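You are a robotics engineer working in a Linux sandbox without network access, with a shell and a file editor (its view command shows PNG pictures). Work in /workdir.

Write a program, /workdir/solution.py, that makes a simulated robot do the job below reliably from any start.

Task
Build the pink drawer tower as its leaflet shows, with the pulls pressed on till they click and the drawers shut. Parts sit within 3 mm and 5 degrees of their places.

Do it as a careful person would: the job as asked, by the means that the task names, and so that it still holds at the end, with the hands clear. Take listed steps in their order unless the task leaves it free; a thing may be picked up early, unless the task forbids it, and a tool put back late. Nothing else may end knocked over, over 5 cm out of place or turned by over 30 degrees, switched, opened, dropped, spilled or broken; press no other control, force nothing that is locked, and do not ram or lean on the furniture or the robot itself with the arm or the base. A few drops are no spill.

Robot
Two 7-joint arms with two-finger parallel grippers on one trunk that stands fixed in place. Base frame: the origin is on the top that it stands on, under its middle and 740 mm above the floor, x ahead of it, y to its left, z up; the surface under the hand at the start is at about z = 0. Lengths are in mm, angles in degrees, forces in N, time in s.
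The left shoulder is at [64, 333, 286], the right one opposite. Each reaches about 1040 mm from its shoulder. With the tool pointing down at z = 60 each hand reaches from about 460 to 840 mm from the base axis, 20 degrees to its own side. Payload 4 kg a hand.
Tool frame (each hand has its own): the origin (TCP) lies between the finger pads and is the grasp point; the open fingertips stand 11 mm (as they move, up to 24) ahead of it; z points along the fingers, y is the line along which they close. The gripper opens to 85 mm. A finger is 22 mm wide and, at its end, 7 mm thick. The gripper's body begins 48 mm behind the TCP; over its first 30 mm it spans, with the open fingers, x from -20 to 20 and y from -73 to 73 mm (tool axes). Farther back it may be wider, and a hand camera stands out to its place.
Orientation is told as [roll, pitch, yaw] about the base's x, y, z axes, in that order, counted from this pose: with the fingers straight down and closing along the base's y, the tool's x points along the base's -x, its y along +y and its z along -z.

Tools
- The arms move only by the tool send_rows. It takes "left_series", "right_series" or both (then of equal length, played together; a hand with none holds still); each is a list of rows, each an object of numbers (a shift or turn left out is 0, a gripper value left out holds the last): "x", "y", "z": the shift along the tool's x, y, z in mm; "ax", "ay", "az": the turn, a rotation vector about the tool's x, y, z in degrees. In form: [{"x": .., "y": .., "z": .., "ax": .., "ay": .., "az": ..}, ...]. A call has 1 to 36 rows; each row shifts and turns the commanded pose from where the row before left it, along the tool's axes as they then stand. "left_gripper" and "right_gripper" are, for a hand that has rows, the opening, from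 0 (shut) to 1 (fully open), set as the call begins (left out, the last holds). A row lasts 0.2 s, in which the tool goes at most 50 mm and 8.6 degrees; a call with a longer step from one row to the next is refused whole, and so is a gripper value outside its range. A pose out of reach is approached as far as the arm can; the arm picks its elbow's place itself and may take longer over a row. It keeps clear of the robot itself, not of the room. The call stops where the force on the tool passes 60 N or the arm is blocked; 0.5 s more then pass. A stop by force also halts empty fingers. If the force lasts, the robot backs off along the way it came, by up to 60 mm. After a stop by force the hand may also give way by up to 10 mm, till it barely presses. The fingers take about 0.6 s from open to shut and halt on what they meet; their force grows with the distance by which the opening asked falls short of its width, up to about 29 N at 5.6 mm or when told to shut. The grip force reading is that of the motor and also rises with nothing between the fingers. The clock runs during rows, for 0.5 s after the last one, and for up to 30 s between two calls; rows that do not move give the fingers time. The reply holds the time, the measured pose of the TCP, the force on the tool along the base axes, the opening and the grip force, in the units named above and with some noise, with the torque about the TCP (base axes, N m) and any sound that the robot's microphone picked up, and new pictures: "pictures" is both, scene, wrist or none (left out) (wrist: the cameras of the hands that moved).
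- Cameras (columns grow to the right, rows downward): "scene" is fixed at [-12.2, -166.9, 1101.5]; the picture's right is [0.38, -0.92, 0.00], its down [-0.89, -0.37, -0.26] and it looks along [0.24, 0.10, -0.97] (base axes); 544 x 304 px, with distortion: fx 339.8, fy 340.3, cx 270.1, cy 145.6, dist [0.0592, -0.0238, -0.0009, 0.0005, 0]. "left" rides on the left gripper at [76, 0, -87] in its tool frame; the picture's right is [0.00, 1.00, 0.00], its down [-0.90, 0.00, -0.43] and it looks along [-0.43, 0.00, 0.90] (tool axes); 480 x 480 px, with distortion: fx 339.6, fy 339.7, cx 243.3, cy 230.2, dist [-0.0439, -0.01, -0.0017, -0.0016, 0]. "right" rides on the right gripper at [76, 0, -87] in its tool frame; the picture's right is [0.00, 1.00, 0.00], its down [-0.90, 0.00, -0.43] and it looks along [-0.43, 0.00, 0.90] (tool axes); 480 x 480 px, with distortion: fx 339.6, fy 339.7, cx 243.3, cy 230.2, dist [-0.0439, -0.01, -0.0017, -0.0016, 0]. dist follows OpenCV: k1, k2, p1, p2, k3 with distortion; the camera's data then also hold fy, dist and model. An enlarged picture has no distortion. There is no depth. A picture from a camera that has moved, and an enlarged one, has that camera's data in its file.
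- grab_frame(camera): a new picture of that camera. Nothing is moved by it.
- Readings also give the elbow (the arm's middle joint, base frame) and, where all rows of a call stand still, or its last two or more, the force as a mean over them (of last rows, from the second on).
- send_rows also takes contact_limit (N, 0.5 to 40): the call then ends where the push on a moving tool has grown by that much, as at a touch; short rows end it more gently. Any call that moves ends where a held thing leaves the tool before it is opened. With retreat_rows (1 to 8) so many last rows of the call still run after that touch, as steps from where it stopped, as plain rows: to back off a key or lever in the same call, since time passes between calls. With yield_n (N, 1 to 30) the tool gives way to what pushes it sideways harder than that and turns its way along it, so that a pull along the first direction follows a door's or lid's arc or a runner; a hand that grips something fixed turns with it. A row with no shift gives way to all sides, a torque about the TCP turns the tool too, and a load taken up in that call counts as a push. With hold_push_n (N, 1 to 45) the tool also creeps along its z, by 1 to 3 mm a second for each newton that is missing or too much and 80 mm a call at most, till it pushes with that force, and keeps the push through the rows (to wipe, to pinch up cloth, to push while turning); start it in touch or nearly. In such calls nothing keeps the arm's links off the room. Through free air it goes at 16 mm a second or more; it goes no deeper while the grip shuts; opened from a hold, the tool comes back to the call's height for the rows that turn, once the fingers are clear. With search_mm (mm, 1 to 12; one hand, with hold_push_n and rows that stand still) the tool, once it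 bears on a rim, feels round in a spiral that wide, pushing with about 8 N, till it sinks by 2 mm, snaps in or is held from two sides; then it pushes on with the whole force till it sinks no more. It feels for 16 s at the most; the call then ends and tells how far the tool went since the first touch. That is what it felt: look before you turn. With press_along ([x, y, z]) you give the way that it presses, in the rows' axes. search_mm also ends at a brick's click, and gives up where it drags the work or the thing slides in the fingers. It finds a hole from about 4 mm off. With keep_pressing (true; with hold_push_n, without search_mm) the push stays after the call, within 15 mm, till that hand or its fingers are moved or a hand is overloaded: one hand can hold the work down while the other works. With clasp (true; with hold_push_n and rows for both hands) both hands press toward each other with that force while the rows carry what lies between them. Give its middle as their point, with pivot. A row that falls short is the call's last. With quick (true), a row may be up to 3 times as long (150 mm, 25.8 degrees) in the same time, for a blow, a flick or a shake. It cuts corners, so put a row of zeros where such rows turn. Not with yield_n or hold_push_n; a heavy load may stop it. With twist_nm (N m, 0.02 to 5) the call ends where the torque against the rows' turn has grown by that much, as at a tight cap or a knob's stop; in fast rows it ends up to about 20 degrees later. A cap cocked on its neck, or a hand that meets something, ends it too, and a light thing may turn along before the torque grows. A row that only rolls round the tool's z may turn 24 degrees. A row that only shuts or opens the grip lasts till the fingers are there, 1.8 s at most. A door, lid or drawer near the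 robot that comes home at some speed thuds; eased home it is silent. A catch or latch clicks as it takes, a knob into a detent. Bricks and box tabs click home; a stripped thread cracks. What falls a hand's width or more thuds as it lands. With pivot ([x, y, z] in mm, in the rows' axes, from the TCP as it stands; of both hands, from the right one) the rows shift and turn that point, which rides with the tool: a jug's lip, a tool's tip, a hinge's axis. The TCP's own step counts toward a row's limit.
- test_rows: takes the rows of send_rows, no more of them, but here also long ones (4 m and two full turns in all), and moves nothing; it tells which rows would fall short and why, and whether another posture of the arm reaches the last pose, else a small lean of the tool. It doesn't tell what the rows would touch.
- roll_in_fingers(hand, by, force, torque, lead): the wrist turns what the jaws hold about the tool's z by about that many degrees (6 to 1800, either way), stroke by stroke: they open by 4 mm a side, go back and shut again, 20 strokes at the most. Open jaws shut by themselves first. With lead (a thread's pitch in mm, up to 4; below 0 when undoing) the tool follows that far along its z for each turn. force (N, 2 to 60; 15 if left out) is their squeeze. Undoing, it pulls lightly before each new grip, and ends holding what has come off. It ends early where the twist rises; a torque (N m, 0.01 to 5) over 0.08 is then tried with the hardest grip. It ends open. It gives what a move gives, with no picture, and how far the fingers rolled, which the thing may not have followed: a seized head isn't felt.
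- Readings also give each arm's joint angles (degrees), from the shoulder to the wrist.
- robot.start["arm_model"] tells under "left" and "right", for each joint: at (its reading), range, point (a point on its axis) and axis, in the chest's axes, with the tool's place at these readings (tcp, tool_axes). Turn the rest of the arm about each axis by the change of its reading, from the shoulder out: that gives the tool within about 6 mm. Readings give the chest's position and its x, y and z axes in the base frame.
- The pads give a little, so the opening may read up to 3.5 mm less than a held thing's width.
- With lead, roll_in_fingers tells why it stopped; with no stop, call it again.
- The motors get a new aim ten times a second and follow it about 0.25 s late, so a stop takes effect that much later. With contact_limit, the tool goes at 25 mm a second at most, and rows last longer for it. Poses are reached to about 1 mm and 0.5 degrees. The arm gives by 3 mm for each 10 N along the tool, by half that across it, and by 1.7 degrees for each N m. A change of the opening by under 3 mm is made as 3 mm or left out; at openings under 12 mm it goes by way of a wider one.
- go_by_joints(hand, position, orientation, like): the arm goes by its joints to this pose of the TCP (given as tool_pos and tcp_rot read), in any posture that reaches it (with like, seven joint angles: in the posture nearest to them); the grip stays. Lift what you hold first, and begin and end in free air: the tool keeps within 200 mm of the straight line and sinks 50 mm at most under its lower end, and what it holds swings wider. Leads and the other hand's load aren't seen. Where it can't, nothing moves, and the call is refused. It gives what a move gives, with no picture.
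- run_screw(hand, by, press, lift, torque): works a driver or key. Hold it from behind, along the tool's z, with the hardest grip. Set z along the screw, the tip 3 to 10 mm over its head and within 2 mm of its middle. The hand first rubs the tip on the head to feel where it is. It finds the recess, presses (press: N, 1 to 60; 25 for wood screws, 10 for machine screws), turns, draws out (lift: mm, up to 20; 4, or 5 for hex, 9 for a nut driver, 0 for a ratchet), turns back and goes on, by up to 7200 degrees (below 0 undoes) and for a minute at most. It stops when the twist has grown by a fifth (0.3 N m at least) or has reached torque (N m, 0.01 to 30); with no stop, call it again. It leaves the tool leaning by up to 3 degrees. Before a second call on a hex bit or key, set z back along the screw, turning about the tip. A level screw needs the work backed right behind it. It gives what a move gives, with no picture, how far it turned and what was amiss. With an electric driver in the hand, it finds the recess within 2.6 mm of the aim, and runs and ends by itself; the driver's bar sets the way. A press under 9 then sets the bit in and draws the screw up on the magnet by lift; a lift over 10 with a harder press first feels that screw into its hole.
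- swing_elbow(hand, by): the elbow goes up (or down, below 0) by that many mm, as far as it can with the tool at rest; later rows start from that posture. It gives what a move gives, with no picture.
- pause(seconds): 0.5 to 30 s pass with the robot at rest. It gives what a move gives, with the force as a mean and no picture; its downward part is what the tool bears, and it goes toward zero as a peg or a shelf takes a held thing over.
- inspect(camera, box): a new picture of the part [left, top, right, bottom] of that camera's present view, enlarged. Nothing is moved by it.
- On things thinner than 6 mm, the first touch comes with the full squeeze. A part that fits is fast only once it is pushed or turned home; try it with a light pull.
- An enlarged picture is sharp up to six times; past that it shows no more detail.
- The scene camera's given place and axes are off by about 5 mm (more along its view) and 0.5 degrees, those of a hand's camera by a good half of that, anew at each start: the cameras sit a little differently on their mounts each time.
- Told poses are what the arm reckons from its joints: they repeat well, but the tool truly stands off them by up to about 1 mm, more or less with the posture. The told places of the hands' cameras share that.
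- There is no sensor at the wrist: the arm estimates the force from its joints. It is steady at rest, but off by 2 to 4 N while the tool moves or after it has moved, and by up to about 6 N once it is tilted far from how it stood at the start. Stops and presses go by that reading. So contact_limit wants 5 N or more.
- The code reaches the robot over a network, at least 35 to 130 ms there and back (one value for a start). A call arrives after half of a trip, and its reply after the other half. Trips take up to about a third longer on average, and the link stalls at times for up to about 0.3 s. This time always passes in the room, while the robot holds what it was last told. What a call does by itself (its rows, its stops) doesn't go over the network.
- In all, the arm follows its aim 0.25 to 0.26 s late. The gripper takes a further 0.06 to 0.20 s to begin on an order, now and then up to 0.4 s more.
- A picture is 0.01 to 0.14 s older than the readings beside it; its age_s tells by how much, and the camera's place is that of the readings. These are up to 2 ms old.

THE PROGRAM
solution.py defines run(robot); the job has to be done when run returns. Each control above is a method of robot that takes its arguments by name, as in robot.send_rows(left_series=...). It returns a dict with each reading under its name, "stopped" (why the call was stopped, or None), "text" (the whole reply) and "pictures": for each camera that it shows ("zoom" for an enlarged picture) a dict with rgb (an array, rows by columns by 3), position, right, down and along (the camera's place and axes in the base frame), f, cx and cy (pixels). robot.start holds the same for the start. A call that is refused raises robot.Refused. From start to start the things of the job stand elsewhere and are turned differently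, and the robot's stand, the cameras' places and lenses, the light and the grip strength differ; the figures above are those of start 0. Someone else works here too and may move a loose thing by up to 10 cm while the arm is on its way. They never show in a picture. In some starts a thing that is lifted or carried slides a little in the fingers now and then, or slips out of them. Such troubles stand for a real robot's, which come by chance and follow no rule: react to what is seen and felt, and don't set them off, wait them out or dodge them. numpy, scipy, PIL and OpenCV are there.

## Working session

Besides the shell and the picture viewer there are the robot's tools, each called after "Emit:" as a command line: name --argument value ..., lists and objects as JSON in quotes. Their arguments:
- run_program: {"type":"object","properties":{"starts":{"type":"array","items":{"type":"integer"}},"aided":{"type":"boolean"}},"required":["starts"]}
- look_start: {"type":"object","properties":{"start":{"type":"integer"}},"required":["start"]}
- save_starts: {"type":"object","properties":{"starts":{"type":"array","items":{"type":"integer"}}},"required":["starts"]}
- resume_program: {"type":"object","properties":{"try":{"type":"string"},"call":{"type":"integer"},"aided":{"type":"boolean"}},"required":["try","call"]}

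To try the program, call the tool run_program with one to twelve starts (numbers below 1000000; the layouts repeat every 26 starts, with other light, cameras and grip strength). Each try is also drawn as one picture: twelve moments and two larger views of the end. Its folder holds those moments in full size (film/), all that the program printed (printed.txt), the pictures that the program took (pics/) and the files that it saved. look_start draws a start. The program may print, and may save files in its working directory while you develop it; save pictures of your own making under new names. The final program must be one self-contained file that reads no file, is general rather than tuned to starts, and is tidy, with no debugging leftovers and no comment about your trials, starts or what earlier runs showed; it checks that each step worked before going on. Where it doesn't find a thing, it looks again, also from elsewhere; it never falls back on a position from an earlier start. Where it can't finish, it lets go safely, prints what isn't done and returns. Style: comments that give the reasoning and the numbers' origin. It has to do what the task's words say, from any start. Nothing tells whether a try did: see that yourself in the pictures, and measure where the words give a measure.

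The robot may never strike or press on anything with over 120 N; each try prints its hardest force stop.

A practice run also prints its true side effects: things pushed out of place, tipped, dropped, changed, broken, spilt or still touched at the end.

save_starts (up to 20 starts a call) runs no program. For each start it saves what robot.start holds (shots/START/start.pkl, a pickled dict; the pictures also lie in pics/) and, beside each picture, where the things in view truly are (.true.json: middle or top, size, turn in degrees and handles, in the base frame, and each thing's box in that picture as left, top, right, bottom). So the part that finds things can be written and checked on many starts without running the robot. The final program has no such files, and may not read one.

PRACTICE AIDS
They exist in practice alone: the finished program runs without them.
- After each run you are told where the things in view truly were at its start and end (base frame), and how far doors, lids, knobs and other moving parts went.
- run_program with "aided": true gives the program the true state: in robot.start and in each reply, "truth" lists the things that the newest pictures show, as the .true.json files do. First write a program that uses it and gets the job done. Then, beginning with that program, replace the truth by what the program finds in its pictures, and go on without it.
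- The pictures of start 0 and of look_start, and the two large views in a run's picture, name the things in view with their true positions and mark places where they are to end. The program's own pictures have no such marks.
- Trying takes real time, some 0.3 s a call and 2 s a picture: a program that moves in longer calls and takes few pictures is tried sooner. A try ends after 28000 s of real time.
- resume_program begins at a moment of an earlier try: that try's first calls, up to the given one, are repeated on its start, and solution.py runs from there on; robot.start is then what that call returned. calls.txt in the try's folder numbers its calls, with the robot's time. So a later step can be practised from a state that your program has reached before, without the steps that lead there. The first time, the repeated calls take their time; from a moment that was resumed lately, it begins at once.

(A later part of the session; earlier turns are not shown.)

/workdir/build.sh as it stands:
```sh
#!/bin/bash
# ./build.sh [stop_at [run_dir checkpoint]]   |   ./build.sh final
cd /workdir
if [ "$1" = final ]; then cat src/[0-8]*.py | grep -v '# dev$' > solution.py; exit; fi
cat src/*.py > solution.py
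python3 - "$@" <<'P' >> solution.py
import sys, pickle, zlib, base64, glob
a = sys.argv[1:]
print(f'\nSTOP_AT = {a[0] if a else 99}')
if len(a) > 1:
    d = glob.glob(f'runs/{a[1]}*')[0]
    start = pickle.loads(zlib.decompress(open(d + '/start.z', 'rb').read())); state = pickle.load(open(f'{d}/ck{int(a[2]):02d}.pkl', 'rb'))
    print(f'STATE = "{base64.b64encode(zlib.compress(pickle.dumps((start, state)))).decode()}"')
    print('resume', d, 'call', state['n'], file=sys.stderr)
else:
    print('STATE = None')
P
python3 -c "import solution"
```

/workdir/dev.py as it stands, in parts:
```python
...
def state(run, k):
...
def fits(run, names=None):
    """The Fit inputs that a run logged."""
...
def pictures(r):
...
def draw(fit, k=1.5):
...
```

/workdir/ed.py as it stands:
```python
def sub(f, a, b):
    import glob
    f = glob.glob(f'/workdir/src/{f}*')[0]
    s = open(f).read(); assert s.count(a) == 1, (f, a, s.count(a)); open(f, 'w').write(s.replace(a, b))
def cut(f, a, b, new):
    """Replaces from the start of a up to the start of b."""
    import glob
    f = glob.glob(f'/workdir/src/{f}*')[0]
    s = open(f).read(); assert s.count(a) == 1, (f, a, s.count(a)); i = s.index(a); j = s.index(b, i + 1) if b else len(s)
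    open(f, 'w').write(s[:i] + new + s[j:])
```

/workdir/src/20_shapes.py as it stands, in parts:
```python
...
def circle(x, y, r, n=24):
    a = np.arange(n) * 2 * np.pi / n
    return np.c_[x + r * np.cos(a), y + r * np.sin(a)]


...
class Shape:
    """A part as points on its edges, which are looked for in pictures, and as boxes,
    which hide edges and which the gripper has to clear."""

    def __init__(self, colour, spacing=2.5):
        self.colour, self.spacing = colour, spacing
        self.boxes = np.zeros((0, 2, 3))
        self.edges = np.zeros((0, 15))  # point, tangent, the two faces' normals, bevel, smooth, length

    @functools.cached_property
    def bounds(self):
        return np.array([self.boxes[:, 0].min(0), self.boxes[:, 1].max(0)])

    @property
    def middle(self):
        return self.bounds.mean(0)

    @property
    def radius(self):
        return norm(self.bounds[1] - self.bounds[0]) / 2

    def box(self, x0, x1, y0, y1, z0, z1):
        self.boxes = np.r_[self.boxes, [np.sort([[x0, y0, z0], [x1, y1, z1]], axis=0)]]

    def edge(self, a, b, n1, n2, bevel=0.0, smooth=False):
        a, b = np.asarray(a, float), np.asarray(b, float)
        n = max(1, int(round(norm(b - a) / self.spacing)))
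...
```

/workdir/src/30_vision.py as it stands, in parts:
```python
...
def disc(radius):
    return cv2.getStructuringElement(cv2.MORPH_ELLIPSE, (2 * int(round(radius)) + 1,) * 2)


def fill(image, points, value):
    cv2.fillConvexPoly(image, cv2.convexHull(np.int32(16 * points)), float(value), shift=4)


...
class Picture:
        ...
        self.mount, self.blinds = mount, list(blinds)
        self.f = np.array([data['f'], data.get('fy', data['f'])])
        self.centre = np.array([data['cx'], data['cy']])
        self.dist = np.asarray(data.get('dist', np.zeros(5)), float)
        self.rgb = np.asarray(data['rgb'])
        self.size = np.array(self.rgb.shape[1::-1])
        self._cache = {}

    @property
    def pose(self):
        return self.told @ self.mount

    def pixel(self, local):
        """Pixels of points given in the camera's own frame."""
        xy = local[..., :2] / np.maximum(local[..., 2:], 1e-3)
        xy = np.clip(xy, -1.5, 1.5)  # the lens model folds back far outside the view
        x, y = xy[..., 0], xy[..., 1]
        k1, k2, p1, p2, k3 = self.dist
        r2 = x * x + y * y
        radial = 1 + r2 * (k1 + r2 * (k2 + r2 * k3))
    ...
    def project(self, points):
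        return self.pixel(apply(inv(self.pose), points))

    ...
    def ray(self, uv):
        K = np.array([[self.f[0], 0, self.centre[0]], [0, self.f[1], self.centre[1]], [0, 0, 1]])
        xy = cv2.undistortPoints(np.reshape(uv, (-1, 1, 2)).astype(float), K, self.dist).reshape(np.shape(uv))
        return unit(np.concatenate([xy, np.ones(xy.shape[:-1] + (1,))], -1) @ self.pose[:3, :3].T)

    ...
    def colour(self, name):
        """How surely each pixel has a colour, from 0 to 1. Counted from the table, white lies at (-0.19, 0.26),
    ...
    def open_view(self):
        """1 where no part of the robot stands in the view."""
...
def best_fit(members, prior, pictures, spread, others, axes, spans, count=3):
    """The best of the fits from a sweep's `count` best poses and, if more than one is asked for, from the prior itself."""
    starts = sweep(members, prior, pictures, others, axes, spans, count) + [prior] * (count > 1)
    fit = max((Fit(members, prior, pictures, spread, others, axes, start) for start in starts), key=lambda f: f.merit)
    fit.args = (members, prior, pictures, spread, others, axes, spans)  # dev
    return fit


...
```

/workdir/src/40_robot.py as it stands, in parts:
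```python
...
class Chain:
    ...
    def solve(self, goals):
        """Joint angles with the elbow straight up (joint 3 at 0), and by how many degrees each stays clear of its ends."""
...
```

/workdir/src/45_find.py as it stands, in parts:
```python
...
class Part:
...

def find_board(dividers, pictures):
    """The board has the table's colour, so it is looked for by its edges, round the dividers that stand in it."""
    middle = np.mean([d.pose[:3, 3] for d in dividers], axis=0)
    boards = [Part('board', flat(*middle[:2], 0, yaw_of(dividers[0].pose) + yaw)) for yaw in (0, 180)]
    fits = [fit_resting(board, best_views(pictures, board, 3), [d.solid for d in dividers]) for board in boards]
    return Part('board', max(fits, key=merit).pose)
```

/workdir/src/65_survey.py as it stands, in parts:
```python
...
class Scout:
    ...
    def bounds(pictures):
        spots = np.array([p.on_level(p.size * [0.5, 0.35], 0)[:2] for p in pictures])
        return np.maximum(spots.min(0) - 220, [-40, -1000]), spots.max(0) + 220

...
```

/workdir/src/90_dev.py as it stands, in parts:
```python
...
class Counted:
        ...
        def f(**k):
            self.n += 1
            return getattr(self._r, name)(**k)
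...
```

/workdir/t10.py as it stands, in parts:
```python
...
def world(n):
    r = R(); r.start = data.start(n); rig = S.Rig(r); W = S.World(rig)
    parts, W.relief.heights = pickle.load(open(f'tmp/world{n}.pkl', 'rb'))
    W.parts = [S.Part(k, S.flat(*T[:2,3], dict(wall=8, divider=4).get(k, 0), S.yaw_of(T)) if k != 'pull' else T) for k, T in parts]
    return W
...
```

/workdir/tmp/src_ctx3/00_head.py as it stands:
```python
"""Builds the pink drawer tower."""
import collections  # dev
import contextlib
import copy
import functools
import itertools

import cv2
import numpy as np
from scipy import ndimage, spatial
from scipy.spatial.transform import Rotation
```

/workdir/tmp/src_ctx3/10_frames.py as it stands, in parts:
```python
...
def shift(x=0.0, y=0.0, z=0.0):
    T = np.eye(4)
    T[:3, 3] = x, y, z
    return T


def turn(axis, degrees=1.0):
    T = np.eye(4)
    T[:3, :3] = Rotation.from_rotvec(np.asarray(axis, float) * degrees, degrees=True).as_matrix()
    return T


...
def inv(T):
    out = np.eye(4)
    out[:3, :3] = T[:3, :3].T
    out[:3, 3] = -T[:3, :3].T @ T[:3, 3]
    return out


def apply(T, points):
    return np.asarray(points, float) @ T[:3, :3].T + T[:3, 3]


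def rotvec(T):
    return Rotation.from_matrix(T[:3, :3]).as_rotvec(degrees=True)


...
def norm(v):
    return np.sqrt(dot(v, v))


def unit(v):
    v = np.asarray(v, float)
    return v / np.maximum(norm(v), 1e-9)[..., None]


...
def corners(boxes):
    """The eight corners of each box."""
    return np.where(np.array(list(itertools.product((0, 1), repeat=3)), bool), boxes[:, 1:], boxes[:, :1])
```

View /workdir/tmp/m.png

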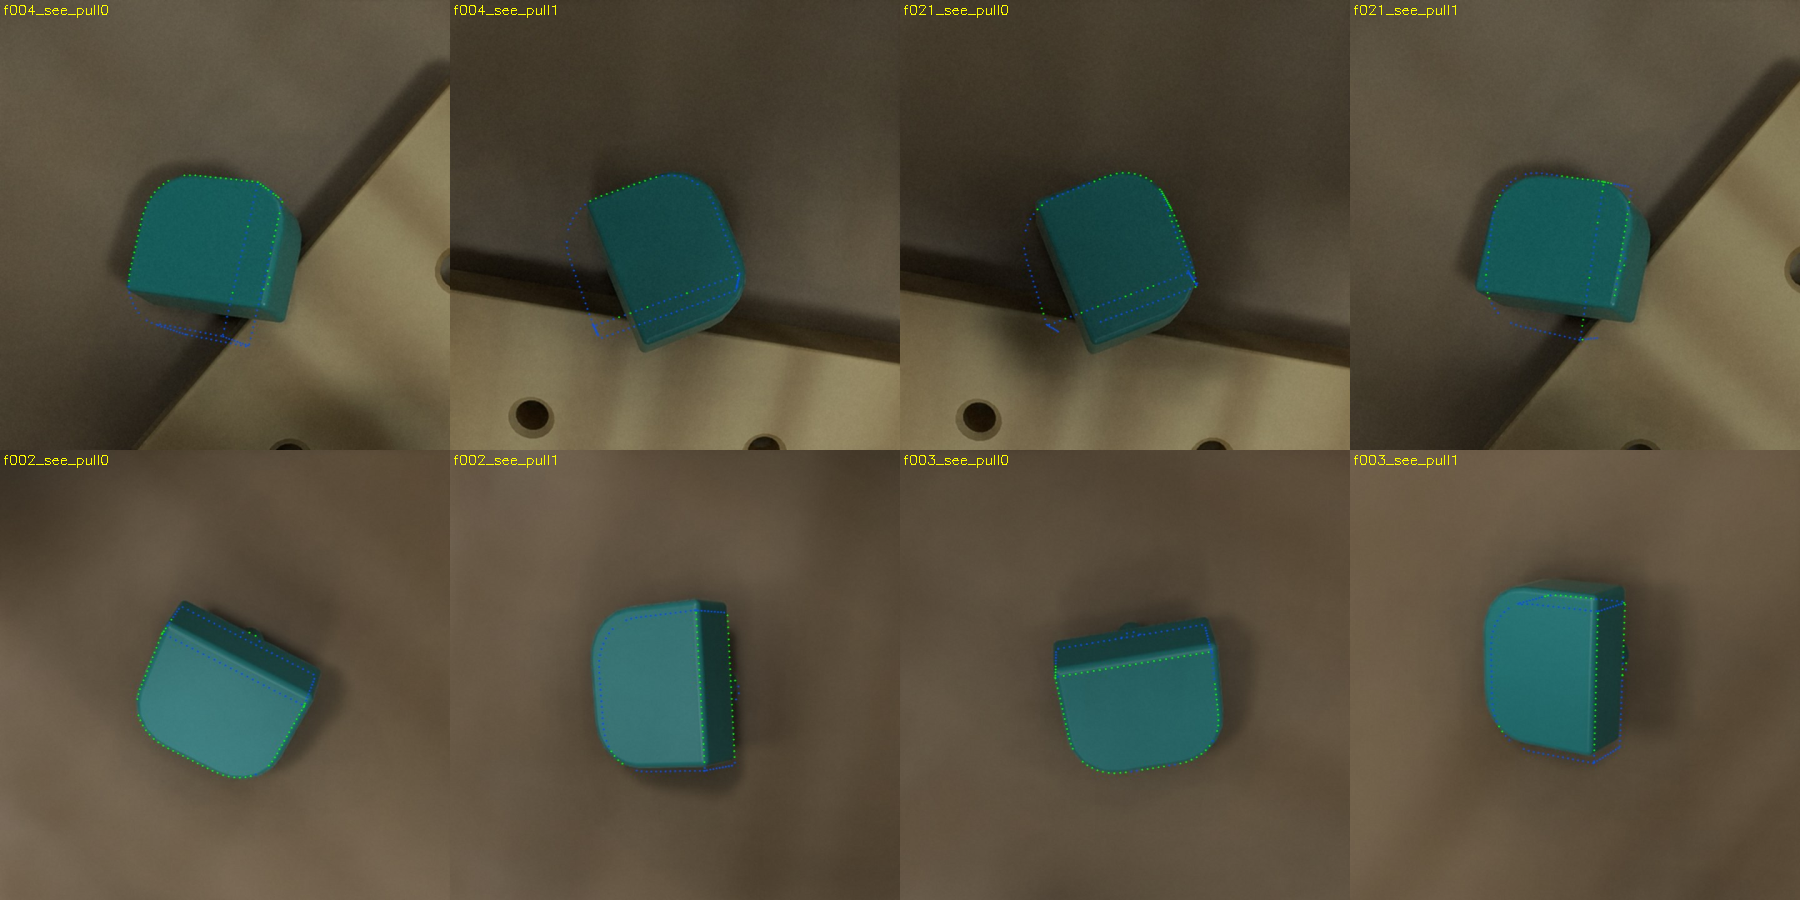

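```bash
cd /workdir; python3 - <<'E'
from ed import *
sub('20', """    @property
    def middle(self):
        return self.bounds.mean(0)
""", """    @functools.cached_property
    def hull(self):
        \"\"\"The outermost points in 150 directions; their mean is the point that shows in the middle of every outline.\"\"\"
        directions = unit(np.random.default_rng(0).normal(size=(75, 3)))
        return self.edges[(self.edges[:, :3] @ np.r_[directions, -directions].T).argmax(0), :3]

    @property
    def middle(self):
        return self.bounds.mean(0)
""")
sub('45', "def find_board(", '''COMPASS = np.float32(circle(0, 0, 1, 24))


def girth(pixels):
    """The middle of a patch's convex outline, and how far the outline reaches from there in each direction."""
    reach = (np.float32(pixels) @ COMPASS.T).max(-2)
    middle = reach @ COMPASS * 2 / len(COMPASS)
    return middle, reach - middle @ COMPASS.T


def patch(picture, part, known):
    """The pixels of the patch of the part's colour that is largest and nearest to where the part should be."""
    mask = np.uint8(picture.colour(part.shape.colour) * picture.open_view() > 0.3)
    for other in (p for p in known if p.shape.colour == part.shape.colour and norm(p.middle - part.middle) < 150):
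        for box in apply(other.pose, corners(other.shape.boxes + [[-1], [1]])):
            fill(mask, picture.project(box), 0)
    mask = cv2.morphologyEx(cv2.morphologyEx(mask, cv2.MORPH_OPEN, disc(1)), cv2.MORPH_CLOSE, disc(3))
    count, labels, stats, middles = cv2.connectedComponentsWithStats(mask)
    size = part.shape.radius * picture.f[0] / norm(part.middle - picture.pose[:3, 3])
    worth = stats[1:, cv2.CC_STAT_AREA] / (1 + (norm(middles[1:] - picture.project(part.middle)) / size) ** 4)
    return np.argwhere(labels == 1 + worth.argmax())[:, ::-1] if count > 1 and worth.max() > 0.02 * size ** 2 else None


def attitudes(part, pictures, known, count=8):
    """Poses, turned any way at all, in which the part has the outlines that the pictures show of it."""
    seen = [(picture, *girth(pixels)) for picture in pictures for pixels in [patch(picture, part, known)] if pixels is not None]
    if not seen:
        return []
    # The point nearest to all lines of sight; where they leave its height open, it keeps the one it had.
    across = [(np.eye(3) - np.outer(*[picture.ray(middle)] * 2), picture.pose[:3, 3]) for picture, middle, _ in seen]
    across.append((0.003 * np.outer(Z, Z), part.middle))
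    point = np.linalg.solve(sum(A for A, _ in across), sum(A @ eye for A, eye in across))
    heart, dice = part.shape.hull.mean(0), np.random.default_rng(0)
    hull = np.unique(part.shape.hull, axis=0) - heart

    def misfit(turns):
        cloud = point + hull @ turns.as_matrix().transpose(0, 2, 1)
        return sum(np.mean((girth(picture.project(cloud))[1] - reach) ** 2, axis=1) for picture, _, reach in seen)

    turns, poses = Rotation.from_quat(dice.normal(size=(4000, 4))), []
    turns = turns[np.argsort(misfit(turns))]
    while len(poses) < count:
        best = turns[0]
        turns = turns[(turns * best.inv()).magnitude() > np.radians(30)]
        for degrees in (8, 4, 2):
            near = Rotation.from_rotvec(np.r_[[[0, 0, 0]], degrees * dice.normal(size=(80, 3))], degrees=True) * best
            best = near[misfit(near).argmin()]
        poses.append(shift(*point) @ turn(best.as_rotvec(degrees=True)) @ shift(*-heart))
    return poses


def fit_any(part, pictures, known):
    """Fits to a part that may lie any way, from each of its likely attitudes."""
    others, reach = [p.solid for p in known], 2 + part.shape.radius / 15
    return [best_fit(part.members, pose, pictures, (5, 5, 5, 10, 10, 10), others, shift(*apply(pose, part.shape.middle)),
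                     {k: (reach, reach / 3) for k in range(3)}) for pose in attitudes(part, pictures, known)]


def find_board(''')
E
./build.sh; cat > t19.py <<'E'
from dev import *
import sys, time
ims=[]
for spec in sys.argv[1:]:
    run, ns = spec.split(':'); job = state(run, 1)
    for r in fits(run, 'see_'):
        if str(r.n) not in ns.split(','): continue
        part = S.Part(r.kinds[0][0], r.prior); known = [p for p in job.world.parts if S.norm(p.middle-part.middle) > 12]
        pics = pictures(r); t=time.time()
        fs = sorted(S.fit_any(part, pics, known), key=lambda f: -f.merit)
        print(run, r.n, f'{time.time()-t:.1f}s', [(round(f.merit), round(float(f.match),2), round(S.norm(S.rotvec(S.inv(fs[0].pose)@f.pose)))) for f in fs], 'up', fs[0].pose[2,:3], 'low', S.apply(fs[0].pose, part.shape.edges[:,:3])[:,2].min().round(1))
        ims += [cv2.resize(i[120:600,120:600], (360,360)) for i in draw(fs[0])]
while len(ims)%4: ims.append(0*ims[0])
cv2.imwrite('tmp/m.png', np.vstack([np.hstack(ims[i:i+4]) for i in range(0,len(ims),4)]))
E
python3 t19.py 021_start28:2,3,4,21 020_start27:2,3,4 021_start44:2,3,4
```

```text
021_start28 2 3.8s [(48, 0.45, 0), (44, 0.45, 180), (34, 0.39, 1), (18, 0.34, 175), (17, 0.33, 50), (15, 0.32, 50), (15, 0.32, 50), (3, 0.27, 160)] up [ 0.02  0.46 -0.89] low 0.4
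021_start28 3 4.4s [(68, 0.57, 0), (45, 0.45, 179), (37, 0.43, 56), (31, 0.4, 179), (12, 0.31, 179), (7, 0.29, 45), (5, 0.28, 117), (4, 0.27, 178)] up [0.03 0.47 0.88] low 0.4
021_start28 4 4.1s [(42, 0.49, 0), (40, 0.48, 0), (29, 0.39, 177), (24, 0.39, 39), (23, 0.39, 39), (23, 0.38, 50), (21, 0.36, 173), (19, 0.34, 140)] up [-0.36  0.15  0.92] low -4.3
021_start28 21 3.0s [(41, 0.5, 0), (39, 0.5, 1), (27, 0.41, 3), (26, 0.37, 178), (23, 0.39, 42), (21, 0.38, 47), (19, 0.34, 137), (19, 0.35, 140)] up [-0.36  0.08  0.93] low -6.4
020_start27 2 3.4s [(85, 0.65, 0), (74, 0.61, 3), (69, 0.54, 180), (42, 0.45, 178), (38, 0.41, 180), (36, 0.42, 179), (23, 0.36, 60), (-5, 0.23, 179)] up [-0.01  0.51  0.86] low -1.2
020_start27 3 2.5s [(58, 0.49, 0), (54, 0.5, 179), (50, 0.48, 178), (50, 0.48, 180), (14, 0.31, 55), (-1, 0.25, 141), (-8, 0.21, 179), (-15, 0.19, 97)] up [-0.    0.48 -0.88] low -0.5
020_start27 4 3.1s [(40, 0.46, 0), (36, 0.39, 177), (29, 0.39, 14), (12, 0.32, 19), (12, 0.31, 132), (10, 0.31, 49), (5, 0.29, 55), (0, 0.25, 171)] up [0.33 0.28 0.9 ] low -1.9
021_start44 2 4.1s [(80, 0.64, 0), (67, 0.59, 4), (65, 0.53, 180), (64, 0.52, 180), (46, 0.46, 180), (44, 0.48, 68), (44, 0.45, 178), (10, 0.29, 152)] up [-0.    0.52  0.85] low -1.0
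021_start44 3 3.4s [(84, 0.65, 0), (53, 0.54, 50), (46, 0.48, 177), (46, 0.48, 180), (39, 0.47, 49), (22, 0.34, 168), (10, 0.3, 51), (7, 0.28, 164)] up [0.   0.52 0.85] low -0.4
021_start44 4 3.9s [(57, 0.53, 0), (49, 0.5, 5), (47, 0.45, 179), (45, 0.45, 179), (27, 0.38, 66), (22, 0.35, 178), (22, 0.35, 178), (0, 0.25, 162)] up [0.01 0.53 0.85] low -2.7
```

View /workdir/tmp/m.png

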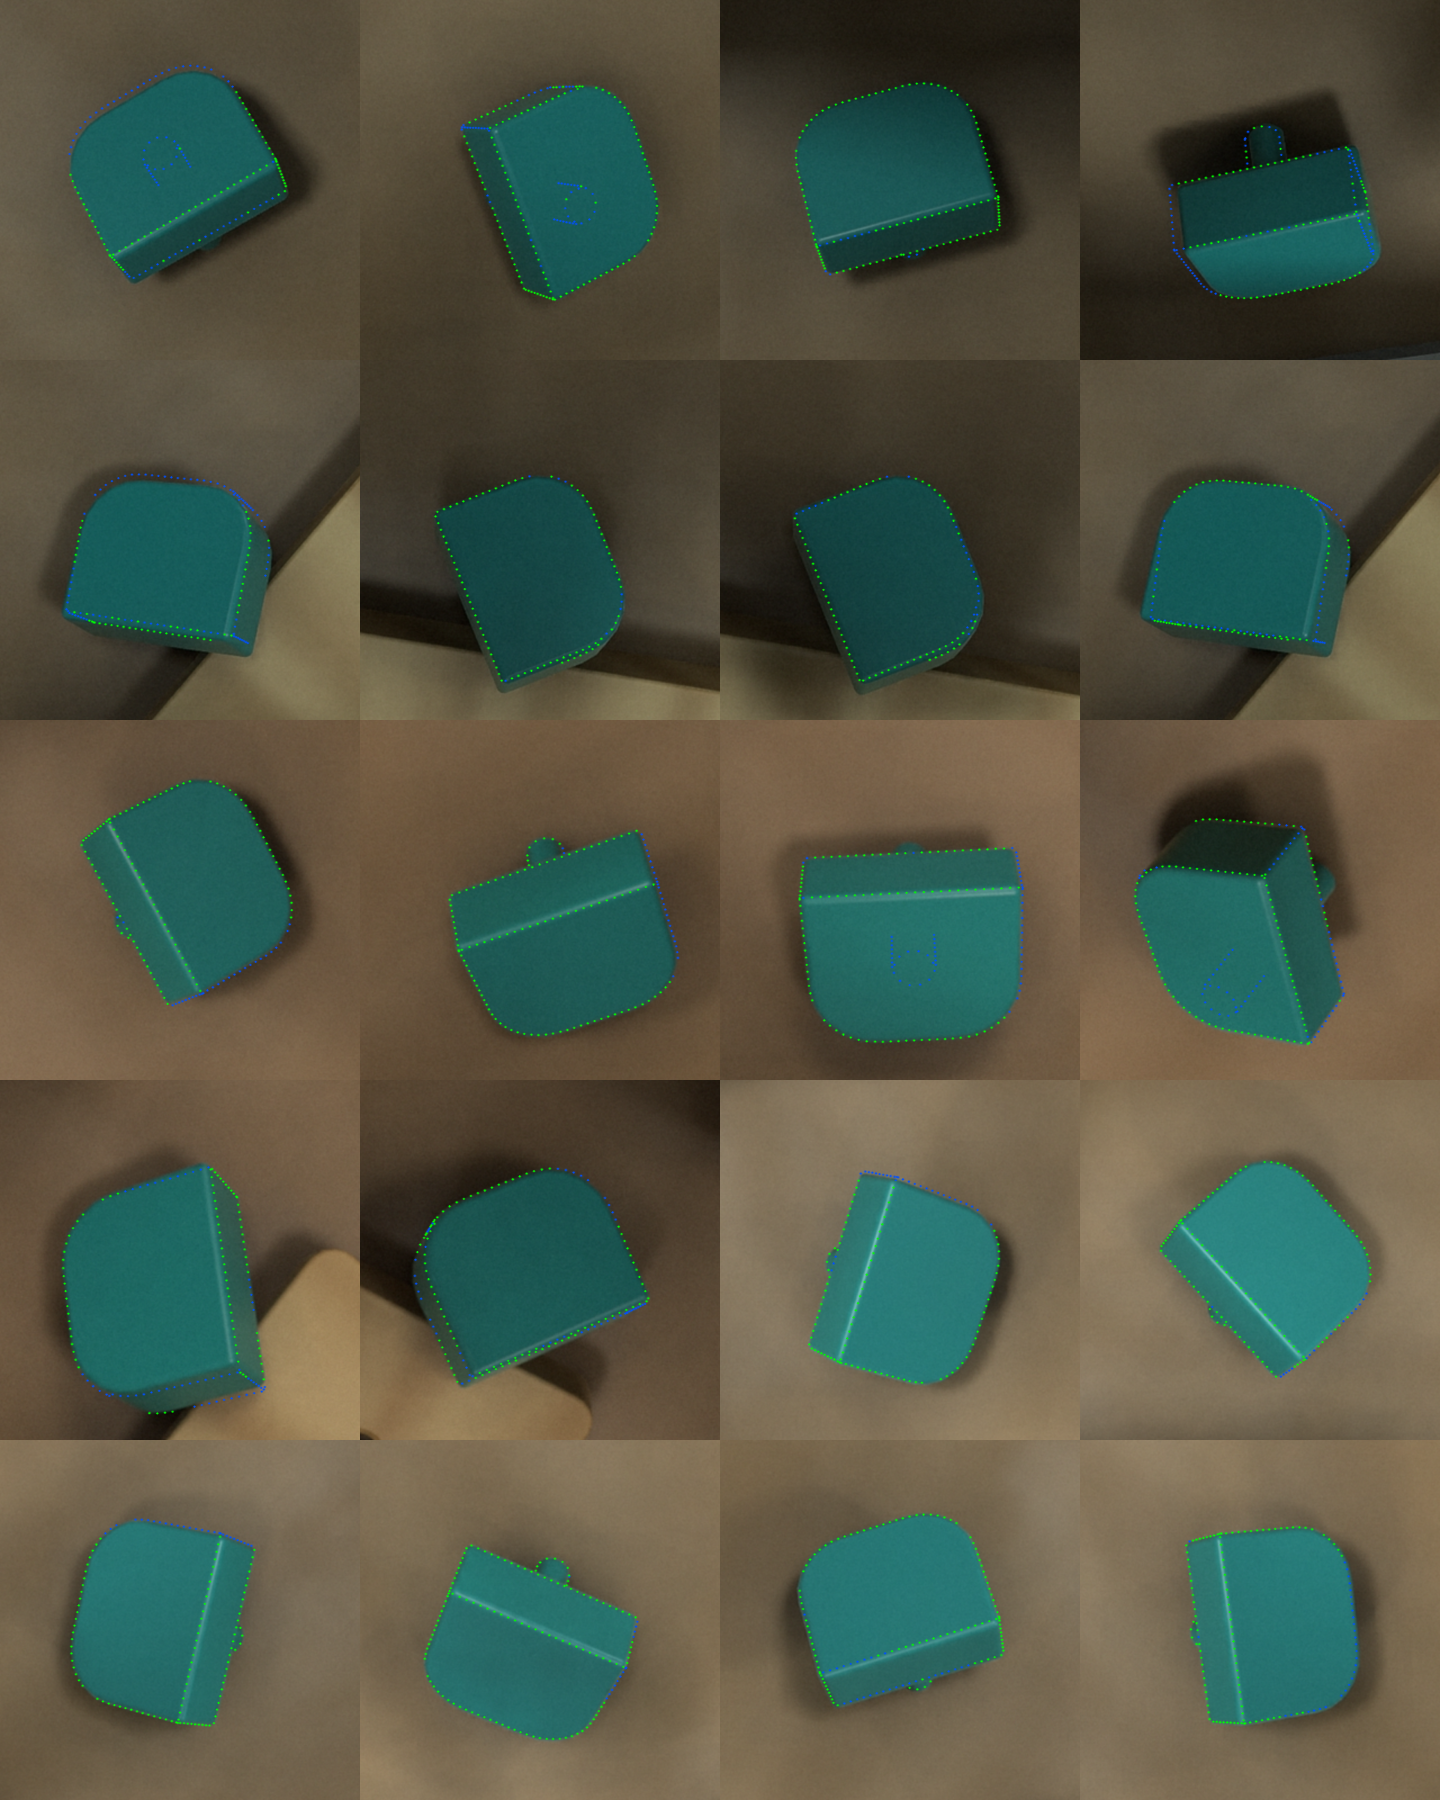

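```bash
cd /workdir && wc -l src/* && cat build.sh && cat src/00_head.py src/10_frames.py src/20_shapes.py
```

```text
    13 src/00_head.py
    98 src/10_frames.py
   233 src/20_shapes.py
   355 src/30_vision.py
   294 src/40_robot.py
   226 src/45_find.py
   147 src/50_world.py
   150 src/55_grips.py
   163 src/60_travel.py
   121 src/65_survey.py
   192 src/66_track.py
   128 src/70_hands.py
   141 src/80_job.py
    84 src/90_dev.py
  2345 total
#!/bin/bash
# ./build.sh [stop_at [run_dir checkpoint]]   |   ./build.sh final
cd /workdir
if [ "$1" = final ]; then cat src/[0-8]*.py | grep -v '# dev$' > solution.py; exit; fi
cat src/*.py > solution.py
python3 - "$@" <<'P' >> solution.py
import sys, pickle, zlib, base64, glob
a = sys.argv[1:]
print(f'\nSTOP_AT = {a[0] if a else 99}')
if len(a) > 1:
    d = glob.glob(f'runs/{a[1]}*')[0]
    start = pickle.loads(zlib.decompress(open(d + '/start.z', 'rb').read())); state = pickle.load(open(f'{d}/ck{int(a[2]):02d}.pkl', 'rb'))
    print(f'STATE = "{base64.b64encode(zlib.compress(pickle.dumps((start, state)))).decode()}"')
    print('resume', d, 'call', state['n'], file=sys.stderr)
else:
    print('STATE = None')
P
python3 -c "import solution"
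"""Builds the pink drawer tower."""
import collections  # dev
import contextlib
import copy
import dataclasses
import functools
import itertools

import cv2
import numpy as np
from scipy import ndimage, spatial
from scipy.spatial.transform import Rotation


# ------------------------------------------------------------------ frames
# Poses are 4 x 4 matrices in the base frame; lengths in mm, angles in degrees.

X, Y, Z = np.eye(3)
DOWN = np.diag([-1.0, 1.0, -1.0, 1.0])  # the tool at roll = pitch = yaw = 0


def shift(x=0.0, y=0.0, z=0.0):
    T = np.eye(4)
    T[:3, 3] = x, y, z
    return T


def turn(axis, degrees=1.0):
    T = np.eye(4)
    T[:3, :3] = Rotation.from_rotvec(np.asarray(axis, float) * degrees, degrees=True).as_matrix()
    return T


def flat(x, y, z=0.0, yaw=0.0):
    """The pose of something that stands level."""
    return shift(x, y, z) @ turn(Z, yaw)


def inv(T):
    out = np.eye(4)
    out[:3, :3] = T[:3, :3].T
    out[:3, 3] = -T[:3, :3].T @ T[:3, 3]
    return out


def apply(T, points):
    return np.asarray(points, float) @ T[:3, :3].T + T[:3, 3]


def rotvec(T):
    return Rotation.from_matrix(T[:3, :3]).as_rotvec(degrees=True)


def nudge(six):
    """A small motion from a shift and a rotation vector."""
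    return shift(*six[:3]) @ turn(six[3:])


def six_of(T):
    return np.r_[T[:3, 3], rotvec(T)]


def tidy(T):
    """The same pose without the rounding errors of a long product."""
    return nudge(six_of(T))


def yaw_of(T):
    return np.degrees(np.arctan2(T[1, 0] - T[0, 1], T[0, 0] + T[1, 1]))


def tilt_of(T):
    return np.degrees(np.arccos(np.clip(T[2, 2], -1, 1)))


def wrap(degrees, period=360.0):
    return (degrees + period / 2) % period - period / 2


def norm(v):
    return np.sqrt(dot(v, v))


def unit(v):
    v = np.asarray(v, float)
    return v / np.maximum(norm(v), 1e-9)[..., None]


def dot(a, b):
    return np.einsum('...k,...k->...', a, b)


def skin(boxes, spacing):
    """Points on the faces of boxes."""
    out = []
    for low, high in boxes:
        ticks = [np.linspace(a, b, int(np.ceil((b - a) / spacing)) + 1) for a, b in zip(low, high)]
        grid = np.stack(np.meshgrid(*ticks), -1).reshape(-1, 3)
        out.append(grid[((grid == low) | (grid == high)).any(1)])
    return np.vstack(out)


def box_distance(points, boxes):
    """From each point to the nearest of the boxes; below zero inside."""
    out = abs(points[:, None] - boxes.mean(1)) - (boxes[:, 1] - boxes[:, 0]) / 2
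    return (norm(np.maximum(out, 0)) + np.minimum(out.max(-1), 0)).min(1)


def corners(boxes):
    """The eight corners of each box."""
    return np.where(np.array(list(itertools.product((0, 1), repeat=3)), bool), boxes[:, 1:], boxes[:, :1])

# ------------------------------------------------------------------ the kit
# Each part has its origin under its middle, x across the tower and y towards its back.
# The sizes were measured on enlarged pictures of the parts.

PEG_X, PEG_Y = 45.0, 50.0
D = dict(base_t=9.0, plate_r=4.0, peg_r=3.0, base_peg=7.0, stop_w=35.8, stop_y=53.0, shelf_t=8.0, win_x=24.5, win_y0=-36.5, win_y1=32.5,
         hole_r=3.3, wall_h=34.0, tray_x=32.7, tray_y0=-44.0, tray_y1=-12.0, well_y=22.0, well_r=22.1, top_floor=5.0,
         dr_x=38.0, dr_y=54.0, dr_r=3.6, dr_t=2.8, lug_x=9.0, lug_y=-65.0, lug_z0=0.0, lug_z1=14.0, lug_hole=-60.0, lug_r=2.6,
         bevel=0.5, dr_bevel=0.85, wall_bevel=0.5,
         pull_x=13.0, pull_back=5.5, pull_front=-15.5, pull_h=10.5, pull_r=8.1, stem_r=2.5, stem=8.5, pull_bevel=0.75,
         cup_r=21.0, cup_h=48.0, cup_t=2.5)


def circle(x, y, r, n=24):
    a = np.arange(n) * 2 * np.pi / n
    return np.c_[x + r * np.cos(a), y + r * np.sin(a)]


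def oblong(x0, x1, y0, y1, radii=(0, 0, 0, 0)):
    """Counter-clockwise outline from the corner (x1, y1) on, each corner with its own radius."""
    out = []
    for k, ((sx, sy), r) in enumerate(zip(((1, 1), (-1, 1), (-1, -1), (1, -1)), np.broadcast_to(radii, 4))):
        a = np.radians(90 * k + np.linspace(0, 90, 7 if r else 1))
        out.append(np.c_[(x1 if sx > 0 else x0) - sx * r + r * np.cos(a), (y1 if sy > 0 else y0) - sy * r + r * np.sin(a)])
    return np.vstack(out)


class Shape:
    """A part as points on its edges, which are looked for in pictures, and as boxes,
    which hide edges and which the gripper has to clear."""

    def __init__(self, colour, spacing=2.5):
        self.colour, self.spacing = colour, spacing
        self.boxes = np.zeros((0, 2, 3))
        self.edges = np.zeros((0, 15))  # point, tangent, the two faces' normals, bevel, smooth, length

    def bounds(self):
        return np.array([self.boxes[:, 0].min(0), self.boxes[:, 1].max(0)])

    def hull(self):
        """The outermost points in 150 directions; their mean is the point that shows in the middle of every outline."""
        directions = unit(np.random.default_rng(0).normal(size=(75, 3)))
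        return self.edges[(self.edges[:, :3] @ np.r_[directions, -directions].T).argmax(0), :3]

    @property
    def middle(self):
        return self.bounds.mean(0)

    @property
    def radius(self):
        return norm(self.bounds[1] - self.bounds[0]) / 2

    def box(self, x0, x1, y0, y1, z0, z1):
        self.boxes = np.r_[self.boxes, [np.sort([[x0, y0, z0], [x1, y1, z1]], axis=0)]]

    def edge(self, a, b, n1, n2, bevel=0.0, smooth=False):
        a, b = np.asarray(a, float), np.asarray(b, float)
        n = max(1, int(round(norm(b - a) / self.spacing)))
        points = a + (np.arange(n)[:, None] + 0.5) / n * (b - a)
        rest = np.r_[unit(b - a), unit(n1), unit(n2), bevel, smooth, norm(b - a) / n]
        self.edges = np.r_[self.edges, np.c_[points, np.tile(rest, (n, 1))]]

    @staticmethod
    def _sides(outline, hollow):
        ends = np.roll(outline, -1, axis=0)
        normals = unit(np.c_[ends[:, 1] - outline[:, 1], outline[:, 0] - ends[:, 0], np.zeros(len(ends))])
        return ends, -normals if hollow else normals

    def rim(self, outline, z, bevel=0.0, hollow=False, slopes=(90, 0)):
        """A level edge between two faces whose normals rise by `slopes` degrees."""
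        ends, normals = self._sides(outline, hollow)
        for a, b, n in zip(outline, ends, normals):
            n1, n2 = (n * np.cos(s) + Z * np.sin(s) for s in np.radians(slopes))
            self.edge((*a, z), (*b, z), n1, n2, bevel)

    def flanks(self, outline, z0, z1, bevel=0.0):
        """Upright edges; those of a round flank show only as its outline."""
        _, normals = self._sides(outline, False)
        for a, n1, n2 in zip(outline, np.roll(normals, 1, axis=0), normals):
            smooth = n1 @ n2 > 0.7
            self.edge((*a, z0), (*a, z1), n1, n2, 0.0 if smooth else bevel, smooth)

    def prism(self, outline, z0, z1, bevel=0.0, foot=True):
        self.rim(outline, z1, bevel)
        self.flanks(outline, z0, z1, bevel)
        if foot:
            self.rim(outline, z0, bevel, slopes=(-90, 0))

    def slab(self, x0, x1, y0, y1, z0, z1, r):
        """Boxes that fill an oblong with round corners."""
        self.box(x0 + r, x1 - r, y0, y1, z0, z1)
        self.box(x0, x1, y0 + r, y1 - r, z0, z1)

    def peg(self, x, y, z0, z1):
        r = D['peg_r']
        self.rim(circle(x, y, r - 1, 10), z1, slopes=(90, 45))
        self.rim(circle(x, y, r, 12), z1 - 1.5, slopes=(45, 0))
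        self.flanks(circle(x, y, r, 24), z0, z1 - 1.5)
        self.box(x - 0.8 * r, x + 0.8 * r, y - 0.8 * r, y + 0.8 * r, z0, z1 - 0.5)

    def hole(self, x, y, z, r):
        self.rim(circle(x, y, r, 14), z - 1, hollow=True, slopes=(45, 0))
        self.rim(circle(x, y, r + 1, 14), z, hollow=True, slopes=(90, 45))

    def stop(self, z):
        w, y = D['stop_w'], D['stop_y']
        self.prism(oblong(-w, w, y, 56), z, z + 9, 0.3, foot=False)
        self.box(-w, w, y, 56, z, z + 9)


CORNERS = [(sx * PEG_X, sy * PEG_Y) for sx in (-1, 1) for sy in (-1, 1)]


def make_base():
    s, t = Shape('pink'), D['base_t']
    s.prism(oblong(-51, 51, -56, 56, D['plate_r']), 0, t, D['bevel'])
    s.slab(-51, 51, -56, 56, 0, t, 3)
    s.stop(t)
    for x, y in CORNERS:
        s.peg(x, y, t, t + D['base_peg'])
    return s


def make_shelf():
    s, t, wx, y0, y1 = Shape('pink'), D['shelf_t'], D['win_x'], D['win_y0'], D['win_y1']
    s.prism(oblong(-51, 51, -56, 56, D['plate_r']), 0, t, D['bevel'])
    s.rim(oblong(-wx, wx, y0, y1), t, hollow=True)
    s.rim(oblong(-wx, wx, y0, y1), 0, hollow=True, slopes=(-90, 0))
    for k in (-1, 1):
        s.box(k * wx, k * 51, -53, 53, 0, t)
    s.box(-48, 48, -56, y0, 0, t)
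    s.box(-48, 48, y1, 56, 0, t)
    s.stop(t)
    for x, y in CORNERS:
        s.hole(x, y, t, D['hole_r'])
    return s


def make_top():
    s = Shape('pink')
    tx, y0, y1 = D['tray_x'], D['tray_y0'], D['tray_y1']
    s.prism(oblong(-51, 51, -56, 56, D['plate_r']), 0, 16, D['bevel'])
    s.rim(oblong(-tx, tx, y0, y1), 16, hollow=True)
    s.rim(circle(0, D['well_y'], D['well_r'], 48), 16, hollow=True)
    s.slab(-51, 51, -56, 56, 0, D['top_floor'], 3)
    s.box(-48, 48, -56, y0, 0, 16)
    s.box(-48, 48, y1, D['well_y'] - D['well_r'], 0, 16)
    s.box(-48, 48, D['well_y'] + D['well_r'], 56, 0, 16)
    for k in (-1, 1):
        s.box(k * tx, k * 51, -53, 53, 0, 16)
        s.box(k * D['well_r'], k * tx, y1, 53, 0, 16)
    for x, y in CORNERS:
        s.hole(x, y, 16, D['hole_r'])
    return s


def make_wall():
    s, h = Shape('pink'), D['wall_h']
    s.prism(oblong(-6, 6, -56, 56), 0, h, D['wall_bevel'])
    s.box(-6, 6, -56, 56, 0, h)
    for k in (-1, 1):
        s.peg(0, k * PEG_Y, h, 49)
        s.edge((-6, k * 44, h), (6, k * 44, h), Z, Z + 0.1 * Y)
    return s


def make_drawer():
    s = Shape('white')
    x, y, t = D['dr_x'], D['dr_y'], D['dr_t']
    s.prism(oblong(-x, x, -y, y, D['dr_r']), 0, 30, D['dr_bevel'])
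    s.rim(oblong(t - x, x - t, t - y, y - t, D['dr_r'] - t), 30, 0.3, hollow=True)
    s.slab(-x, x, -y, y, 0, 4, 2)
    for k in (-1, 1):
        s.box(k * x, k * (x - t), 2 - y, y - 2, 0, 30)
        s.box(2 - x, x - 2, k * y, k * (y - t), 0, 30)
    s.prism(oblong(-D['lug_x'], D['lug_x'], D['lug_y'], 1 - y), D['lug_z0'], D['lug_z1'], 0.5)
    s.box(-D['lug_x'], D['lug_x'], D['lug_y'], -y, D['lug_z0'], D['lug_z1'])
    s.hole(0, D['lug_hole'], D['lug_z1'], D['lug_r'])
    return s


def make_divider():
    s = Shape('yellow')
    s.prism(oblong(-34.5, 34.5, -1.3, 1.3), 0.7, 25, 0.2)
    s.box(-34.5, 34.5, -1.3, 1.3, 0, 25)
    return s


def make_pull():
    """The origin is where the stem leaves the underside."""
    s, x, r = Shape('teal', 1.0), D['pull_x'], D['pull_r']
    s.prism(oblong(-x, x, D['pull_front'], D['pull_back'], (0, 0, r, r)), 0, D['pull_h'], D['pull_bevel'])
    s.box(-x, x, D['pull_front'] + r / 2, D['pull_back'], 0, D['pull_h'])
    s.box(r / 2 - x, x - r / 2, D['pull_front'] + 0.6, D['pull_back'], 0, D['pull_h'])
    s.flanks(circle(0, 0, D['stem_r']), 0.7 - D['stem'], 0)
    s.rim(circle(0, 0, D['stem_r'], 12), 0.5 - D['stem'], 0.5, slopes=(-90, 0))
    s.box(-1.7, 1.7, -1.7, 1.7, -D['stem'], 0)
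    return s


def make_cup():
    s, r, h = Shape('teal'), D['cup_r'], D['cup_h']
    s.prism(circle(0, 0, r, 48), 0, h, 0.5)
    s.rim(circle(0, 0, r - D['cup_t'], 48), h, 0.5, hollow=True)
    for a in np.radians((20, 45, 70)):
        s.box(-r * np.cos(a), r * np.cos(a), -r * np.sin(a), r * np.sin(a), 0, h - 1)
    return s


def make_board():
    """The dividers' wooden board; the origin lies under the middle one of its three slots."""
    s = Shape('board')
    s.prism(oblong(-40, 100, -66, 66, 4), 0, 12, 0.5)
    s.box(-40, 100, -66, 66, 0, 12)
    return s


def make_rack():
    """The stretch of the wooden peg board on which one wall stands."""
    s = Shape('board')
    s.prism(oblong(-25, 25, -63, 63), 0, 8)
    s.box(-25, 25, -63, 63, 0, 8)
    for k in (-1, 1):
        s.peg(0, k * PEG_Y, 8, 15.5)
    return s


SHAPES = dict(board=make_board(), rack=make_rack(), base=make_base(), wall=make_wall(), drawer=make_drawer(), pull=make_pull(),
              divider=make_divider(), shelf=make_shelf(), top=make_top(), cup=make_cup())
```

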